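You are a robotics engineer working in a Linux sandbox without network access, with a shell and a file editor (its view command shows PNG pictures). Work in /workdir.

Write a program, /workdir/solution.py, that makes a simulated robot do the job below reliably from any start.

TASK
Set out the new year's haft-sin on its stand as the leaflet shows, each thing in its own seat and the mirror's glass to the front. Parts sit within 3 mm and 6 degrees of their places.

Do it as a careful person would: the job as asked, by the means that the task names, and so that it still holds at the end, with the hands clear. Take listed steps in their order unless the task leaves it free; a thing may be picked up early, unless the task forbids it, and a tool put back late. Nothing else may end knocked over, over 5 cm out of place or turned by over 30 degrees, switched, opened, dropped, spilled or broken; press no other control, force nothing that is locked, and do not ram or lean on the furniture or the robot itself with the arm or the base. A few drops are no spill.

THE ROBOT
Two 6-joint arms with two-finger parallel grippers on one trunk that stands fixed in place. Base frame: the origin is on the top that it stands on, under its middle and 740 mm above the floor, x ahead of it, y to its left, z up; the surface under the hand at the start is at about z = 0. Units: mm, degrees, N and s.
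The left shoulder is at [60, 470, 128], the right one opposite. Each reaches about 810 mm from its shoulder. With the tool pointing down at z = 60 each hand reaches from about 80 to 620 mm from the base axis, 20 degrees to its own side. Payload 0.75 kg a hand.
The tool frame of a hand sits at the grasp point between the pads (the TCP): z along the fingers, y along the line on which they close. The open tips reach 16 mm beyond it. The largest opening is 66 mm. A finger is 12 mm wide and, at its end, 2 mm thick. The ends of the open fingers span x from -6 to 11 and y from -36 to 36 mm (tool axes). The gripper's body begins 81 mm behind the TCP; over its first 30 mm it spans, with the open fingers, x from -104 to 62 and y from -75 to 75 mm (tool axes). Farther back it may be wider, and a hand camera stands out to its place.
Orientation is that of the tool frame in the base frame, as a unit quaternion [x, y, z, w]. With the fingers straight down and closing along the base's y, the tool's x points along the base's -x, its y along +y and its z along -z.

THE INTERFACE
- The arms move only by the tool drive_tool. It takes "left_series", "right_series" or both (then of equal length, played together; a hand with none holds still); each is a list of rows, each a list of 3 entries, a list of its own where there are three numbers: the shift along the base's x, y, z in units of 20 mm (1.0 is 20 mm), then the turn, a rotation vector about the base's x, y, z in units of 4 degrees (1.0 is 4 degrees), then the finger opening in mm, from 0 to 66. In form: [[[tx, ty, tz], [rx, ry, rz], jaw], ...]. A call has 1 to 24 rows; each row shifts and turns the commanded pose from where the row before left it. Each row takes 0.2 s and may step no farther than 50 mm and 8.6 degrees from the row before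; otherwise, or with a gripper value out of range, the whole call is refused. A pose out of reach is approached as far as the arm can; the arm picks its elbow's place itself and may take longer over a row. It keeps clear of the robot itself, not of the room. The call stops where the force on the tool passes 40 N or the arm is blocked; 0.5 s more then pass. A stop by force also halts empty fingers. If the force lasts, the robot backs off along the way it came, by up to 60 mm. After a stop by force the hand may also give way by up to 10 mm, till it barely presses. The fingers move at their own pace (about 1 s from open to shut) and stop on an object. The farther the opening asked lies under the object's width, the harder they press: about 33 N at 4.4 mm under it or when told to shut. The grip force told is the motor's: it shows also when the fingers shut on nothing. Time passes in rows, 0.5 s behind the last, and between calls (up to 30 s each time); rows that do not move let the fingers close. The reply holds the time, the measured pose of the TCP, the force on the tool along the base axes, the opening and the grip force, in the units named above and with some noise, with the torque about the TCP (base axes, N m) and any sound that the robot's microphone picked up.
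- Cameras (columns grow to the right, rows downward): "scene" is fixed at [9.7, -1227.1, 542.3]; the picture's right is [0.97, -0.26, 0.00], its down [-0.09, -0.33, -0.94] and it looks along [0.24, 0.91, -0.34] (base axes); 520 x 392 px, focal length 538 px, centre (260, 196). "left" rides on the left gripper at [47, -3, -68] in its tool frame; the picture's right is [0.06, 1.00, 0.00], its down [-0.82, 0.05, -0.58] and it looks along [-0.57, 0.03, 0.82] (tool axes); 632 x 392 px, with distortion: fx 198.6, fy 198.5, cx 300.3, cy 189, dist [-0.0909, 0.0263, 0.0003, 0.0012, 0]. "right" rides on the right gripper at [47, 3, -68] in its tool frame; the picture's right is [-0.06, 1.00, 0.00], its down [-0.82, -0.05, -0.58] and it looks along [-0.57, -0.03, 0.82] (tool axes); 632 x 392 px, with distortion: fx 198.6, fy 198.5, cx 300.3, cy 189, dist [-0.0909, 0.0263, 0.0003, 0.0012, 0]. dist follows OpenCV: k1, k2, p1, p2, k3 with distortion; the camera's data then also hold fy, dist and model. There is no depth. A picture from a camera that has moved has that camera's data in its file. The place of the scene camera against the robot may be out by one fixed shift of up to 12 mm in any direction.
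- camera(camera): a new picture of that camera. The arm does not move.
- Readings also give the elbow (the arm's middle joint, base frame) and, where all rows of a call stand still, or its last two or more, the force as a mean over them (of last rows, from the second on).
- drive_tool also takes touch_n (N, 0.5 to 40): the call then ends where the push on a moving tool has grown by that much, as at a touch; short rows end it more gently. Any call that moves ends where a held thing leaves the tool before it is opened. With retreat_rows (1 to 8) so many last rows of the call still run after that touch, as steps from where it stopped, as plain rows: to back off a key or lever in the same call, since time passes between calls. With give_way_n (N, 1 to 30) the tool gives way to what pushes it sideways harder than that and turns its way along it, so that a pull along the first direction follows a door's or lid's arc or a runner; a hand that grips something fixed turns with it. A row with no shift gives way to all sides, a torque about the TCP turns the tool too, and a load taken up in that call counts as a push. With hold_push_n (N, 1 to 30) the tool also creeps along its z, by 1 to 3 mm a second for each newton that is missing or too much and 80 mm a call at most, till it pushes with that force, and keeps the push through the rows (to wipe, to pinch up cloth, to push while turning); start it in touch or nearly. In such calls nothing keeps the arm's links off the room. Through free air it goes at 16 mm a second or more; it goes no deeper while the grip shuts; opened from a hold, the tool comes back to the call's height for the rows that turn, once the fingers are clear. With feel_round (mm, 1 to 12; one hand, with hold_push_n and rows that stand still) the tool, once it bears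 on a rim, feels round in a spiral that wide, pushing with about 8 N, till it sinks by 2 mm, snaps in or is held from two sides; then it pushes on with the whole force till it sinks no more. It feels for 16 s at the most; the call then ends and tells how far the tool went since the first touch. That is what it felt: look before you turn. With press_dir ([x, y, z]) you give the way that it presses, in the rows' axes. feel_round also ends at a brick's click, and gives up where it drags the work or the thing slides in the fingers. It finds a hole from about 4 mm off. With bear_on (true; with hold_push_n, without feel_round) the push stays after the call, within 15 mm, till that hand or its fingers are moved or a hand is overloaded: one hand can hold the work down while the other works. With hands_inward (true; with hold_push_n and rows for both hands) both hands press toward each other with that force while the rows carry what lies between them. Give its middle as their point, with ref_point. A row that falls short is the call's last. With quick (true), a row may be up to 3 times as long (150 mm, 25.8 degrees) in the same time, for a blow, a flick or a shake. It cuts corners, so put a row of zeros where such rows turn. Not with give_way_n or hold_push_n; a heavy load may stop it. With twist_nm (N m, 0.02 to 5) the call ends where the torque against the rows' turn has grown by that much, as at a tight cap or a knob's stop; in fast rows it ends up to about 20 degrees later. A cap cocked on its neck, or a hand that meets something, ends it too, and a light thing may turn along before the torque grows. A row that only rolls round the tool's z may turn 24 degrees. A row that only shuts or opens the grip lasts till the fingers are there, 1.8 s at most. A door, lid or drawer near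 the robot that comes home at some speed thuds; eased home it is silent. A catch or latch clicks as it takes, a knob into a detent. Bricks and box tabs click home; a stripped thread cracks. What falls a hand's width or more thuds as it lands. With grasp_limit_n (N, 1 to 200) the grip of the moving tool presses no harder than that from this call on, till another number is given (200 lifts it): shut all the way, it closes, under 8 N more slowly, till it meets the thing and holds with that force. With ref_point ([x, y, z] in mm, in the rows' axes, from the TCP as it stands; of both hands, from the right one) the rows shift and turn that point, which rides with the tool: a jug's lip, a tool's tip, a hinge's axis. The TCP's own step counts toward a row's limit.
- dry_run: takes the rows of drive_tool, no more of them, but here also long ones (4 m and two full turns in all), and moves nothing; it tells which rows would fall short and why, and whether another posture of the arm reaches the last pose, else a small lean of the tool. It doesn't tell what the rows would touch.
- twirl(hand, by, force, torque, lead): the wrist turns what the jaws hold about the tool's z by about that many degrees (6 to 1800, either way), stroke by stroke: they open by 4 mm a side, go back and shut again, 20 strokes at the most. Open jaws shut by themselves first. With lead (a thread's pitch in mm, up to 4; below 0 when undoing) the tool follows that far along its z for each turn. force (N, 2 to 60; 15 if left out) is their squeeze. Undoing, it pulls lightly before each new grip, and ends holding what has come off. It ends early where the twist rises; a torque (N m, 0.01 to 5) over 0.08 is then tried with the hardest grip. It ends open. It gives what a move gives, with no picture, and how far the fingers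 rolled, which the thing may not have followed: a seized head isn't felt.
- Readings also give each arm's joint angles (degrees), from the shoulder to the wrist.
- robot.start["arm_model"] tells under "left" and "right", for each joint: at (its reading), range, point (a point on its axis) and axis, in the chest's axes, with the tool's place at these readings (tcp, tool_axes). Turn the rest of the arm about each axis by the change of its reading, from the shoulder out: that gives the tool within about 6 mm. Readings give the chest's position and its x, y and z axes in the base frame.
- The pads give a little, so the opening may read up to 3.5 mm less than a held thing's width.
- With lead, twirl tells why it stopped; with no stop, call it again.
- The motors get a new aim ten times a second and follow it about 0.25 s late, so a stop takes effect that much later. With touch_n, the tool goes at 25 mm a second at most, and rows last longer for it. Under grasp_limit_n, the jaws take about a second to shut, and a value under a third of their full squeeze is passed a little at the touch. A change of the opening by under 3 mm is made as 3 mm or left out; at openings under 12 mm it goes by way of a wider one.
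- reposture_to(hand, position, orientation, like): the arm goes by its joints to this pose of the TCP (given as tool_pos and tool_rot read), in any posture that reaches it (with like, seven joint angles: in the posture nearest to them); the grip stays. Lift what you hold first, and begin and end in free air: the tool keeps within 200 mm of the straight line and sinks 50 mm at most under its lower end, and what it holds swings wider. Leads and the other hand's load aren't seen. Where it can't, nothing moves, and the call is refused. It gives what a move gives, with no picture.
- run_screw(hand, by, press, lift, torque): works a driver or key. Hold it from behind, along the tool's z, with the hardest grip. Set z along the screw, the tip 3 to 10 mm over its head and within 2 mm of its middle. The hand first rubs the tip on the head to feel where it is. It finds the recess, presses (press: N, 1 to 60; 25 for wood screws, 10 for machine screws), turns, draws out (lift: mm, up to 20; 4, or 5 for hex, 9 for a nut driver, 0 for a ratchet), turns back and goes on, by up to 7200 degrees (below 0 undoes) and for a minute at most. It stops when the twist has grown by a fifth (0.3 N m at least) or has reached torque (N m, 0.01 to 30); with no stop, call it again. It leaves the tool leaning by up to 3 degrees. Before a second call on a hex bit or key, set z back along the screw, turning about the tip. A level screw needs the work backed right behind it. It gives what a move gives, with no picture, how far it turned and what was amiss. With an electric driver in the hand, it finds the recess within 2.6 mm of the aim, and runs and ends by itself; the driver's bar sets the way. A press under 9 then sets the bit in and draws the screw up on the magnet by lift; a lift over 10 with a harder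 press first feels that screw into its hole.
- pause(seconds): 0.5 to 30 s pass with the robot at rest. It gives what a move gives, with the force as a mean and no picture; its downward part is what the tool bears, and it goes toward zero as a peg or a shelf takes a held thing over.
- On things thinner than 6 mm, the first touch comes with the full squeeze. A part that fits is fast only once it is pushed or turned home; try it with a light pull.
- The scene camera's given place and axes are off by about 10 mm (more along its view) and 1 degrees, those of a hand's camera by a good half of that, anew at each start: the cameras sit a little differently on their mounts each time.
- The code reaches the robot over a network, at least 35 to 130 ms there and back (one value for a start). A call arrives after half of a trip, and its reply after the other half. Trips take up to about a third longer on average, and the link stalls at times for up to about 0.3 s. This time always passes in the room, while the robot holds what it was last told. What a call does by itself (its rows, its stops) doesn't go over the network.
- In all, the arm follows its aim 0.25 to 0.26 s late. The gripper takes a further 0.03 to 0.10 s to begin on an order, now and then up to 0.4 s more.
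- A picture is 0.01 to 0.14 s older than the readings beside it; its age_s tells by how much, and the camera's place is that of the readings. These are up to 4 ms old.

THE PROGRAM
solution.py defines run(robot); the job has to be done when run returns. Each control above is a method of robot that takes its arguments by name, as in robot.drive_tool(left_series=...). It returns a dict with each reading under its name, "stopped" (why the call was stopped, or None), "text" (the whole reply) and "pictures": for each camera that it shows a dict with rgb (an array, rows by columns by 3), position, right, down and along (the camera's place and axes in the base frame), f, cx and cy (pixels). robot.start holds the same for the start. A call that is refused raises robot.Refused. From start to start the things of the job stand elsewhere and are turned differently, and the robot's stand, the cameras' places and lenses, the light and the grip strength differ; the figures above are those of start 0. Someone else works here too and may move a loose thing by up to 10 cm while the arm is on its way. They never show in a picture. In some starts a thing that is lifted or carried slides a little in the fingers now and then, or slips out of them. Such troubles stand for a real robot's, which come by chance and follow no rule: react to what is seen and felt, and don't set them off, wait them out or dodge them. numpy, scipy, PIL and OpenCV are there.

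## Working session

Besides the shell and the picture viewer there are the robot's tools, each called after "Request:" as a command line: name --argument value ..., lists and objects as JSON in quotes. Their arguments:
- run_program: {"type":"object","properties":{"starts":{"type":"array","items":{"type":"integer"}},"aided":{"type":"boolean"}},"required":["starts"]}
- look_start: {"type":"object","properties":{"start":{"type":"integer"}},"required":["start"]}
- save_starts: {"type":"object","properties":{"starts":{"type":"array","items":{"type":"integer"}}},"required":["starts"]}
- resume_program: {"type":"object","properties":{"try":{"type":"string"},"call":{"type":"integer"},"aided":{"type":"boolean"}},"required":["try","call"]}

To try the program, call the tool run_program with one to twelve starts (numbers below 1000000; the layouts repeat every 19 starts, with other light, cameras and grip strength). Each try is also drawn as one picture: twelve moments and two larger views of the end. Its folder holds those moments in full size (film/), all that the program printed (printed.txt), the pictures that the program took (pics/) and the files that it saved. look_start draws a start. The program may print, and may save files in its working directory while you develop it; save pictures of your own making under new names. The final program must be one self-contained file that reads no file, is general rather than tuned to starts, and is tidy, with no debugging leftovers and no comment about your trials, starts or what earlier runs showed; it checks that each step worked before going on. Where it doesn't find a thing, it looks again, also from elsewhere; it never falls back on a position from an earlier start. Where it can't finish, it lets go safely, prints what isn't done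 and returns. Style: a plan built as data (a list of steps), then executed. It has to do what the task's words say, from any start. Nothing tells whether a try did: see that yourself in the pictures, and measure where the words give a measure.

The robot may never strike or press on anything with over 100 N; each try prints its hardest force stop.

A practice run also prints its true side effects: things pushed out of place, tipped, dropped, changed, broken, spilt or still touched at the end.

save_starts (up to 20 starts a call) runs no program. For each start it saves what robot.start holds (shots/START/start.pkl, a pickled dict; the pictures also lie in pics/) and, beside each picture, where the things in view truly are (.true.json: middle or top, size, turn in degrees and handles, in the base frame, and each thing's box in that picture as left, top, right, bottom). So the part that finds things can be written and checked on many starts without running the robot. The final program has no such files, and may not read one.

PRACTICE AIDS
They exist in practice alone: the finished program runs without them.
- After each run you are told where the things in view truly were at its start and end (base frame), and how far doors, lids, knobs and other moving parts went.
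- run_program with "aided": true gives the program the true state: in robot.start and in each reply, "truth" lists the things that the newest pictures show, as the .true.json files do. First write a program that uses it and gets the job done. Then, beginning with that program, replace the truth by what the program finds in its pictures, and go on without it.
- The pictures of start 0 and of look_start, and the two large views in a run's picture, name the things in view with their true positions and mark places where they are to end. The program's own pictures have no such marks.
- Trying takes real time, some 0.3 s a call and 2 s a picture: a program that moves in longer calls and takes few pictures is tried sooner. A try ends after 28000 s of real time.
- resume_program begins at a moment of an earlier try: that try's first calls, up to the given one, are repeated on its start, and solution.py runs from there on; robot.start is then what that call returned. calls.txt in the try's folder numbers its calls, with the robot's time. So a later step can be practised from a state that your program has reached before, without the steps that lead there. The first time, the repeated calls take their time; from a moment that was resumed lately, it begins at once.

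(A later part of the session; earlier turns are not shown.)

```bash
cd /workdir; cat src/f_plan.py; cat src/g_work.py; cat dev/build.py dev/rec.py dev/x_survey.py dev/replay.py dev/lib.py dev/sq.sh
```

```text
# ------------------------------------------------------------- keeping clear

PINCH = np.array([3.9, 0, 12])  # the point of the tool between the fingertips
REACH = 585                     # how far from its shoulder a wrist is taken
HAND_BALLS = np.array([(x, y, -82, 16) for x in (-11, 11) for y in range(-60, 61, 20)]
                      + [(52, 0, -76, 13), (35, 0, -92, 17), (-80, 0, -116, 29), (-45, 0, -108, 24)]
                      + [(0, 0, z, 34) for z in (-115, -145, -175, -200)], float)


def slab(pose, half_x, half_y, top, radius=0.0, bottom=-1000.0, at=(0, 0)):
    """An obstacle: an upright block with rounded corners; with no sides left, a post."""
    return (*carry(pose, (*at, 0))[:2], np.radians(yaw_of(pose)), half_x, half_y, radius, bottom, top)


def post(place, radius, top, bottom=-1000.0):
    return slab(frame(place), 0, 0, top, radius, bottom)


def slabs_of(thing):
    kind, pose = thing.kind, thing.pose
    if not kind.round:
        return [slab(pose, 7, half, pose[2, 3] + top) for half, top in ((50, 122), (38, 140), (18, 151))]
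    if pose[2, 2] > 0.9:
        return [post(carry(pose, Z * kind.height / 2), kind.radius, pose[2, 3] + kind.height)]
    middles = carry(pose, np.outer(np.linspace(0.1, 0.9, 5) * kind.height, Z))
    return [post(middle, kind.radius, middle[2] + kind.radius) for middle in middles]


def load_balls(kind):
    if not kind.round:
        return np.array([(0, y, z, 6) for z, half in zip(range(6, 150, 12), [20, 20] + [44] * 7 + [38, 30, 15])
                         for y in np.linspace(-half, half, 9)])
    return np.array([(*point, 0) for z in np.linspace(0, kind.height, 5) for point in ring(kind.radius, z, count=12)])


def body_balls(arm, joints, jaw):
    """Middles and radii of balls that fill an arm, its hand and its load."""
    cuts = np.array([FINGERTIP[0], FINGERTIP[1], (-45, -24, 26, 5, 30), (-68, -26, 26, 6, 38)])
    along = [np.interp(np.arange(-66, 16, 9), cuts[::-1, 0], column[::-1]) for column in cuts.T]
    fingers = [(x, side * (jaw / 2 + y), z, 0) for z, x0, x1, y0, y1 in zip(*along) for side in (1, -1)
               for x, y in ((x0, y0), (x1, y0), (x0, y1), (x1, y1), ((x0 + x1) / 2, y1))]
    balls = np.vstack([fingers, HAND_BALLS])
    if arm.load:
        load = load_balls(arm.load.kind)
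        balls = np.vstack([balls, np.c_[carry(arm.grip, load[:, :3]), load[:, 3]]])
    tools = arm.tool_at(joints)
    wrist, elbow = carry(tools, -HAND * Z), arm.linkage.elbow(joints)
    forearm = np.stack([wrist + part * (elbow - wrist) for part in np.linspace(0.12, 1, 8)], -2)
    return (np.concatenate([carry(tools, balls[:, :3]), forearm], -2), np.r_[balls[:, 3], [38] * 8])


def clearance(middles, radii, obstacles):
    """For each set of balls, how near it comes to any obstacle."""
    nearest = np.full(len(middles), 100.0)
    for x, y, yaw, half_x, half_y, radius, bottom, top in obstacles:
        dx, dy, z = middles[..., 0] - x, middles[..., 1] - y, middles[..., 2]
        beside = np.hypot((abs(dx * np.cos(yaw) + dy * np.sin(yaw)) - half_x).clip(0),
                          (abs(dy * np.cos(yaw) - dx * np.sin(yaw)) - half_y).clip(0)) - radius
        above = np.maximum(z - top, bottom - z)
        gap = np.hypot(beside.clip(0), above.clip(0)) + np.maximum(beside, above).clip(None, 0)
        nearest = np.minimum(nearest, (gap - radii).min(1))
    return nearest


def allowed(joints):
    return ((joints > JOINT_LOW) & (joints < JOINT_HIGH)).all(-1)


def strain(arm, poses):
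    """How awkward tool poses are for an arm; infinite where it can't take them."""
    joints = arm.joints_for(poses)
    stretch = length(carry(poses, -HAND * Z) - arm.linkage.shoulder, axis=-1)
    cost = (((stretch - 510) / 35).clip(0) ** 2 + (joints[..., 3] / 45) ** 2 + (joints[..., 5] / 110) ** 2
            + ((45 - joints[..., 4]) / 15).clip(0) ** 2 + ((joints[..., 2] - 150) / 15).clip(0) ** 2)
    return np.where(allowed(joints), cost, np.inf)


def swing(arm, start, end, parts):
    """Poses between two, with the wrist going round the shoulder and the hand's slope kept."""
    def split(pose):
        wrist = carry(pose, -HAND * Z) - arm.linkage.shoulder
        bearing = np.degrees(np.arctan2(wrist[1], wrist[0]))
        heading = np.degrees(np.arctan2(-pose[0, 1], pose[1, 1]))
        values = [bearing, length(wrist[:2]), wrist[2], (heading - bearing + 180) % 360 - 180]
        return np.array(values), turn(Z, -heading) @ pose[:3, :3]

    (a, slope_a), (b, slope_b) = split(start), split(end)
    bearing, out, up, heading = (a + np.outer(parts, b - a)).T
    rotation = turn(Z, bearing + heading) @ from_rotvec(np.outer(parts, to_rotvec(slope_b @ slope_a.T))) @ slope_a
    wrist = arm.linkage.shoulder + turn(Z, bearing)[..., 0] * out[:, None] + np.outer(up, Z)
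    return frame(wrist + HAND * rotation[..., 2], rotation)


def extent(arm, start, end):
    """The length of a swing, with a degree counted as 4 mm."""
    poses = swing(arm, start, end, np.linspace(0, 1, 5))
    return length(offset(poses[1:], poses[:-1]) * np.repeat([1, 4], 3), axis=1).sum()


def raised(arm, pose, level):
    """The pose lifted to a level, and drawn toward the shoulder if that is out of reach."""
    pose = shifted(pose, Z * max(level - pose[2, 3], 0))
    wrist = carry(pose, -HAND * Z) - arm.linkage.shoulder
    out = length(wrist[:2])
    excess = max(out - np.sqrt(max(REACH ** 2 - wrist[2] ** 2, 0)), 0)
    return shifted(pose, -excess * wrist * [1, 1, 0] / out)


def routes(arm, start, goal):
    """Ways from start to goal as lists of poses: up and over first, then round about."""
    levels = np.arange(min(start[2, 3], goal[2, 3]), 340, 22)
    ends = [(raised(arm, start, level), raised(arm, goal, level)) for level in levels]
    for out, back in ends:
        yield [start, out, back, goal]
    for detour in (50, 100, 160):
        for (out, back), part in itertools.product(ends[::2], (0.5, 0.8, 0.2)):
            for aside in ring(detour, 0, count=8):
                yield [start, out, shifted(swing(arm, out, back, [part])[0], aside), back, goal]


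def plan_route(arm, goal, obstacles, jaw, room=16):
    """The first route that leaves room all the way (less only near its ends), else the roomiest."""
    ends = np.array([arm.tool, goal])
    at_ends = clearance(*body_balls(arm, arm.joints_for(ends), jaw), obstacles)
    best, best_spare = None, -np.inf
    for route in routes(arm, *ends):
        poses = np.vstack([swing(arm, a, b, np.linspace(0, 1, int(extent(arm, a, b) / 10) + 2)[1:])
                           for a, b in zip(route, route[1:])])
        away = length(poses[:, None, :2, 3] - ends[:, :2, 3], axis=2)
        joints = arm.joints_for(poses)
        if not allowed(joints[length(poses[:, :3, 3] - ends[0, :3, 3], axis=1) > 30]).all():
            continue
        wanted = np.minimum((at_ends - 1 + 0.2 * away).min(1), room)
        spare = (clearance(*body_balls(arm, joints, jaw), obstacles) - wanted).min()
        if spare > best_spare:
            best, best_spare = route, spare
        if spare >= 0:
            break
    note('  route',arm.side,best_spare,at_ends,*[p[:3,3].round() for p in best or []]) #D
    if best_spare < -0.6 * room:
        raise Trouble(f"the {arm.side} arm has no clear way")
    return best


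def follow(arm, route, pace):
    """Drives a route at about `pace` mm to a row, easing in and out of each leg."""
    path = []
    for a, b in zip(route, route[1:]):
        size = extent(arm, a, b)
        if size > 1:
            rows = int(size / pace + np.sqrt(size) / 4) + 2
            parts = np.r_[np.linspace(0, 1, rows + 1)[1:], 1]
            path.extend(arm.joints_for(swing(arm, a, b, (parts + (1 - np.cos(np.pi * parts)) / 2) / 2)))
            path.pop() if b is route[-1] else None
    if path:
        arm.steer(path)


def viewpoints(arm, target, heights, obstacles):
    """Clear tool poses that put a point well into the camera's picture, with their strain."""
    toward = target - arm.linkage.shoulder
    bearing = np.degrees(np.arctan2(toward[1], toward[0]))
    heading, lean, height = np.array(list(itertools.product(range(-75, 76, 25), range(-10, 41, 10), heights))).T
    rotation = pointing(bearing + heading, lean)
    sight = rotation @ [-0.15, 0, 1]
    camera = target + sight * (height / sight[:, 2])[:, None]
    poses = frame(camera - rotation @ arm.mount[:3, 3], rotation)
    cost = strain(arm, poses)
    good = (cost < 6) & (clearance(*body_balls(arm, arm.joints_for(poses), OPEN), obstacles) > 22)
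    return poses[good], cost[good]


def varied(arm, poses, cost, count):
    """Some of the poses: the easiest, and then those that differ most from the ones chosen."""
    chosen, joints = list(np.argsort(cost)[:1]), arm.joints_for(poses) * [3, 2, 1, 1.5, 1.5, 0.5]
    while 0 < len(chosen) < min(count, len(poses)):
        unlike = length(joints[:, None] - joints[chosen], axis=2).min(1)
        chosen.append(np.argmax(unlike / (1 + 0.1 * cost)))
    return poses[chosen]


# ------------------------------------------------------------- the workplace

# Where the left hand looks the table over from: x, y, heading and lean; the right one mirrors it.
SURVEY = [(330, 400, 0, -5), (200, 330, -20, -20), (170, 200, -30, -15), (260, 130, 0, -10),
          (360, 110, -10, 5), (430, 150, 10, 10), (440, 330, -20, 8), (420, 470, 10, 5),
          (300, 480, 30, -5)]
TABLE = ((20, 570), (-640, 640))


class Workplace:
    """The two arms, and what they have seen of the table."""

    def __init__(self, robot):
        self.arms = [Arm(robot, side) for side in ("left", "right")]
        self.stand, self.things, self.surveyed = level_pose(336, 0, 0), [], False

    def other(self, arm):
        return self.arms[arm is self.arms[0]]

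    def obstacles(self, arm, without=()):
        """All that an arm has to keep clear of, but for some things."""
        stand, other = self.stand, self.other(arm)
        found = [slab(stand, 2000, 2000, TRAY_TOP if self.surveyed else 175),
                 slab(stand, 108, 168, BOARD_TOP), slab(stand, 32, 168, STEP_TOP, at=(76, 0)),
                 post((-10, 0, 0), 60, 50), post((-10, 0, 0), 45, 1000)]
        found += [slab(stand, 0, 0, 40, 20, at=(0, side * CUP_Y)) for side in (1, -1)]
        found += [slab(np.eye(4), 200, 2000, top, at=(200 + x, 0)) for x, top in ((583, 90), (610, 170), (655, 500))]
        for each in self.arms:
            found += [post(each.linkage.shoulder, 100, 25), post(each.linkage.shoulder, 72, 165)]
        middles, radii = body_balls(other, other.joints, other.jaw)
        found += [post(middle, radius + 8, middle[2] + radius + 8, middle[2] - radius - 8)
                  for number, (middle, radius) in enumerate(zip(middles, radii)) if radius > 0 or number % 9 == 0]
        return found + [s for thing in self.things if thing not in (arm.load, *without) for s in slabs_of(thing)]

    def travel(self, arm, goal, without=()):
        route = plan_route(arm, goal, self.obstacles(arm, without), arm.opening)
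        follow(arm, route, 22 if arm.load else 32)

    def aside(self, arm):
        return frame((280, 450 * np.sign(arm.linkage.shoulder[1]), 260), pointing(0, 0))

    def park(self, arm):
        if length(arm.tool[:3, 3] - self.aside(arm)[:3, 3]) > 40:
            self.travel(arm, self.aside(arm))

    def tour(self, arm):
        """Pictures of an arm's half of the table."""
        side, views = np.sign(arm.linkage.shoulder[1]), []
        self.park(self.other(arm))
        for x, y, heading, lean in SURVEY:
            self.travel(arm, frame((x, side * y, 255), pointing(side * heading, lean)))
            views.append(arm.look())
        return views

    def survey(self):
        """Calibrates both arms on the stand, and finds the things."""
        for arm in self.arms:
            arm.reposture(self.aside(arm))
        views, of_stand, of_fingers = {}, {arm: [] for arm in self.arms}, {arm: [] for arm in self.arms}
        guesses = {}
        for arm in self.arms:
            views[arm] = self.tour(arm)
            guesses[arm] = rough_stand(views[arm])
            target = carry(guesses[arm], BOARD_TOP * Z)
            poses = varied(arm, *viewpoints(arm, target, (230, 280), self.obstacles(arm)), 8)
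            for pose, jaw in zip(sorted(poses, key=lambda p: arm.joints_for(p)[5]), itertools.cycle((45, 25, OPEN))):
                arm.jaw = jaw
                self.travel(arm, pose)
                views[arm].append(arm.look())
            arm.jaw = OPEN
        self.stand = guesses[self.arms[0]]
        for finger_span, stand_span in ((12, 9), (0, 2)):
            for arm in self.arms:
                of_fingers[arm] = [s for view in views[arm][-6:] if (s := sight_fingers(arm, view, finger_span))]
            calibrate(self.arms, self.stand, of_stand, of_fingers)
            for arm in self.arms:
                located = [arm.locate(view) for view in views[arm]]
                guess = self.stand if of_stand[arm] else guesses[arm]
                near = [view for view in located if clearness(view, view.unhidden(), guess[:3, 3]) > 0]
                of_stand[arm] = [s for view in near if (s := sight_stand(view, guess, stand_span))]
            self.stand = calibrate(self.arms, self.stand, of_stand, of_fingers)
        looks = [(arm.locate(view), view.unhidden()) for arm in self.arms for view in views[arm]]
        self.things = find_things(looks, [kind for kind in KINDS for _ in range(kind.count)], self.floor(*TABLE))
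        self.surveyed = True

    def floor(self, xs, ys):
        """Places beside the stand where a thing might stand."""
        places = grid(xs, ys, 4) + Z * TRAY_TOP / 2
        return places[(abs(carry(inverse(self.stand), places)[:, :2]) > (112, 172)).any(1)]
import glob,sys,re
src=''.join(open(f).read() for f in sorted(glob.glob('/workdir/src/[a-z]_*.py')))
if sys.argv[1]=='final':
    src=''.join(l for l in src.splitlines(True) if not l.rstrip().endswith('#D'))
else:
    src+='\n\n'+open('/workdir/dev/rec.py').read()
    if sys.argv[1]!='dev': src+='\n\n'+open(sys.argv[1]).read()
    src+='\n\nrun=recorded(run)\n'
open('/workdir/solution.py','w').write(src); compile(src,'solution.py','exec'); print(len(src.splitlines()),'lines')
import pickle,traceback,time
np.set_printoptions(precision=2,suppress=True,linewidth=200)
class Rec:
    now=0; calls=0; truth=None
    def __init__(s,r):
        s._r=r; s.start=r.start; s.Refused=r.Refused; s.f=open('log.pkl','wb'); pickle.dump(r.start,s.f); Rec.truth=r.start.get('truth')
    def __getattr__(s,name):
        def call(**kw):
            o=getattr(s._r,name)(**kw); Rec.now=o.get('t',Rec.now); Rec.calls+=1; Rec.last=o
            if 'truth' in o: Rec.truth=o['truth']
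            e=dict(o); e['pictures']={k:{a:b for a,b in p.items() if a!='rgb'} for k,p in o.get('pictures',{}).items()}
            pickle.dump((name,kw,e),s.f); s.f.flush(); return o
        return call
def note(*a):
    with open('dbg.txt','a') as f: print('%d/%.0f'%(Rec.calls,Rec.now),*[('%.2f'%x if isinstance(x,(float,np.floating)) else x) for x in a],file=f)
def recorded(run):
    def wrapped(robot):
        try: run(Rec(robot))
        except Exception: note(traceback.format_exc()); raise
        note('end cpu',time.process_time())
    return wrapped
def run(robot):
    w=Workplace(robot); w.survey()
"""replay.py RUN [script]: runs the current sources on a recorded try's replies"""
import sys,os,glob,pickle,cv2,numpy as np
class End(BaseException): pass
class Player:
    Refused=type('Refused',(Exception,),{})
    def __init__(s,run,limit=None):
        s.dir=glob.glob(f'/workdir/runs/{run}*')[0]; f=open(s.dir+'/log.pkl','rb'); s.start=pickle.load(f); s.L=[]; s.i=0; s.limit=limit
        while True:
            try: s.L.append(pickle.load(f))
            except (EOFError,pickle.UnpicklingError): break
        s.pics=sorted(glob.glob(s.dir+'/pics/*.png'),key=lambda p:int(os.path.basename(p).split('_')[0])); s.pics=[p for p in s.pics if int(os.path.basename(p).split('_')[0])>0]; k=0
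        for n,kw,o in s.L:
            for p in o.get('pictures',{}).values(): p['file']=s.pics[k] if k<len(s.pics) else None; k+=1
    def __getattr__(s,name):
        def call(**kw):
            if s.i>=len(s.L) or s.i==s.limit: raise End('log ends')
            n,k,o=s.L[s.i]; s.i+=1
            if n!=name or {a for a in k if 'series' in a}!={a for a in kw if 'series' in a}: raise End(f'diverged at {s.i}: {n} vs {name}')
            o=dict(o); o['pictures']={a:dict(p,rgb=cv2.imread(p['file'])[:,:,::-1].copy()) for a,p in o['pictures'].items()}
            return o
        return call
import glob,pickle,warnings,numpy as np
for f in sorted(glob.glob('/workdir/src/[a-z]_*.py')): exec(compile(open(f).read(),f,'exec'),globals())
from vw import sheet,load
from replay import Player,End
def note(*a):
    if LOUD[0]: print(*[("%.2f"%x if isinstance(x,(float,np.floating)) else x) for x in a])
LOUD=[True]
np.set_printoptions(precision=2,suppress=True,linewidth=200)
def mkview(l):
    v=View(l['pic'],None,l['o'][l['side']+'_opening']); p,R,tp,tR=l['cam']; v.pose=frame(p,R); v.tool=frame(tp,tR); return v
def show(view,items=(),box=None,sc=2,gam=1,free=None):
    im=(255*np.clip(view.rgb*.8,0,1)**gam).astype(np.uint8)
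    x0,y0,x1,y1=(0,0,*view.size) if box is None else [int(a) for a in box]
    im=cv2.warpAffine(im,np.array([[sc,0,-x0*sc],[0,sc,-y0*sc]],float),(int((x1-x0)*sc),int((y1-y0)*sc)),flags=cv2.INTER_CUBIC)
    for k,(shape,pose) in enumerate(items):
        P,n,pc=view.outline(shape,pose,view.inside if free is None else free)
        for u in view.project(carry(pose,P)) if len(P) else []:
            a=np.rint((u-[x0,y0])*sc).astype(int)
            if 0<=a[0]<im.shape[1] and 0<=a[1]<im.shape[0]: im[a[1]:a[1]+(2 if sc>1.5 else 1),a[0]:a[0]+(2 if sc>1.5 else 1)]=(0,255,0) if pc[0].colour not in('green','teal') else (255,0,255)
    return im
def around(view,P,half_mm):
    c=view.project(np.array(P,float)); h=half_mm*198/max(20,carry(inverse(view.pose),np.array(P,float))[2]); return [c[0]-h,c[1]-h,c[0]+h,c[1]+h],h
def shapefit(make,par,obs,spread,iters=(4,3,3,2,2,2),fixed=(),psig=3.):
    """obs: dicts with looks, pose; make(par,ob)->shape.  Refines par and the poses together."""
    par=dict(par); keys=[k for k in par if k not in fixed]; p0=dict(par)
    for ob in obs: ob.setdefault('anchor',ob['pose'].copy())
    def dist(view,shape,pose,idx,pts):
        flat=[p for s in shape for p in [s]+s.decals]; H={id(p):px for p,px,_ in view.hulls(shape,pose)}; out=np.zeros(len(pts))
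        for i in np.unique(idx):
            px=H.get(id(flat[i]))
            if px is None: continue
            s=np.roll(px,-1,0)-px; L=length(s,axis=1); g=L>1e-6; n=s[g,::-1]*[1,-1]/L[g,None]
            out[idx==i]=(pts[idx==i]@n.T-(px[g]*n).sum(1)).max(1)
        return out
    for reach in iters:
        Hs=np.eye(len(keys))/psig**2; bs=np.array([(p0[k]-par[k]) for k in keys])/psig**2; errs=[]
        for ob in obs:
            sh=make(par,ob); flat=[p for s in sh for p in [s]+s.decals]; M=[]
            for view,free in ob['looks']:
                P,n,pc=view.outline(sh,ob['pose'],free)
                if not len(P): continue
                px=view.project(carry(ob['pose'],P)); d,st=view.edges(px,n,np.array([p.dark for p in pc]),reach)
                M.append((view,np.array([flat.index(p) for p in pc]),px+n*d[:,None],np.minimum(st/.12,1)))
            ob['sol']=None
            if not M: continue
            f=lambda s,T:np.concatenate([dist(v,s,T,i,p) for v,i,p,w in M])
            e=f(sh,ob['pose']); W=np.concatenate([m[3] for m in M])/(1+(e/(.3*reach))**2)**2; errs.append(e); ob['share']=(abs(e)<.9).mean()
            J=np.stack([(f(sh,nudged(ob['pose'],d*.05))-e)/.05 for d in np.eye(6)],1)
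            Jg=np.stack([(f(make({**par,k:par[k]+.05},ob),ob['pose'])-e)/.05 for k in keys],1)
            Pr=np.diag(1/np.square(ob.get('spread',spread))); Ai=inverse(J.T@(J*W[:,None])+Pr); B=J.T@(Jg*W[:,None]); b=-J.T@(W*e)+Pr@offset(ob['anchor'],ob['pose'])
            Hs+=Jg.T@(Jg*W[:,None])-B.T@Ai@B; bs+=-Jg.T@(W*e)-B.T@Ai@b; ob['sol']=(Ai,B,b)
        dg=np.linalg.solve(Hs,bs)
        for k,x in zip(keys,dg): par[k]+=x
        for ob in obs:
            if ob['sol']: Ai,B,b=ob['sol']; ob['pose']=nudged(ob['pose'],Ai@(b-B@dg))
    e=np.concatenate(errs); sd=np.sqrt(np.diag(inverse(Hs)))
    print('share %.2f med %.2f'%((abs(e)<.9).mean(),np.median(abs(e))),' '.join('%s=%.2f(%.1f)'%(k,par[k],s) for k,s in zip(keys,sd)))
    return par
def readlog(run):
    f=open(f'/workdir/runs/{run}/log.pkl','rb'); start=pickle.load(f); L=[]
    while True:
        try: L.append(pickle.load(f))
        except (EOFError,pickle.UnpicklingError): return start,L
def q6(o,side): return np.array(o[side+'_joint angles'])[[0,1,3,4,5,6]]
def tool_read(o,side): return frame(o[side+'_tool_pos'],Rotation.from_quat(o[side+'_tool_rot']).as_matrix())
sed 's/  */ /g; s/\[ /[/g; s/ \]/]/g; s/\b0\.\([0-9]\)/.\1/g; s/-\?0\. /0 /g'
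```

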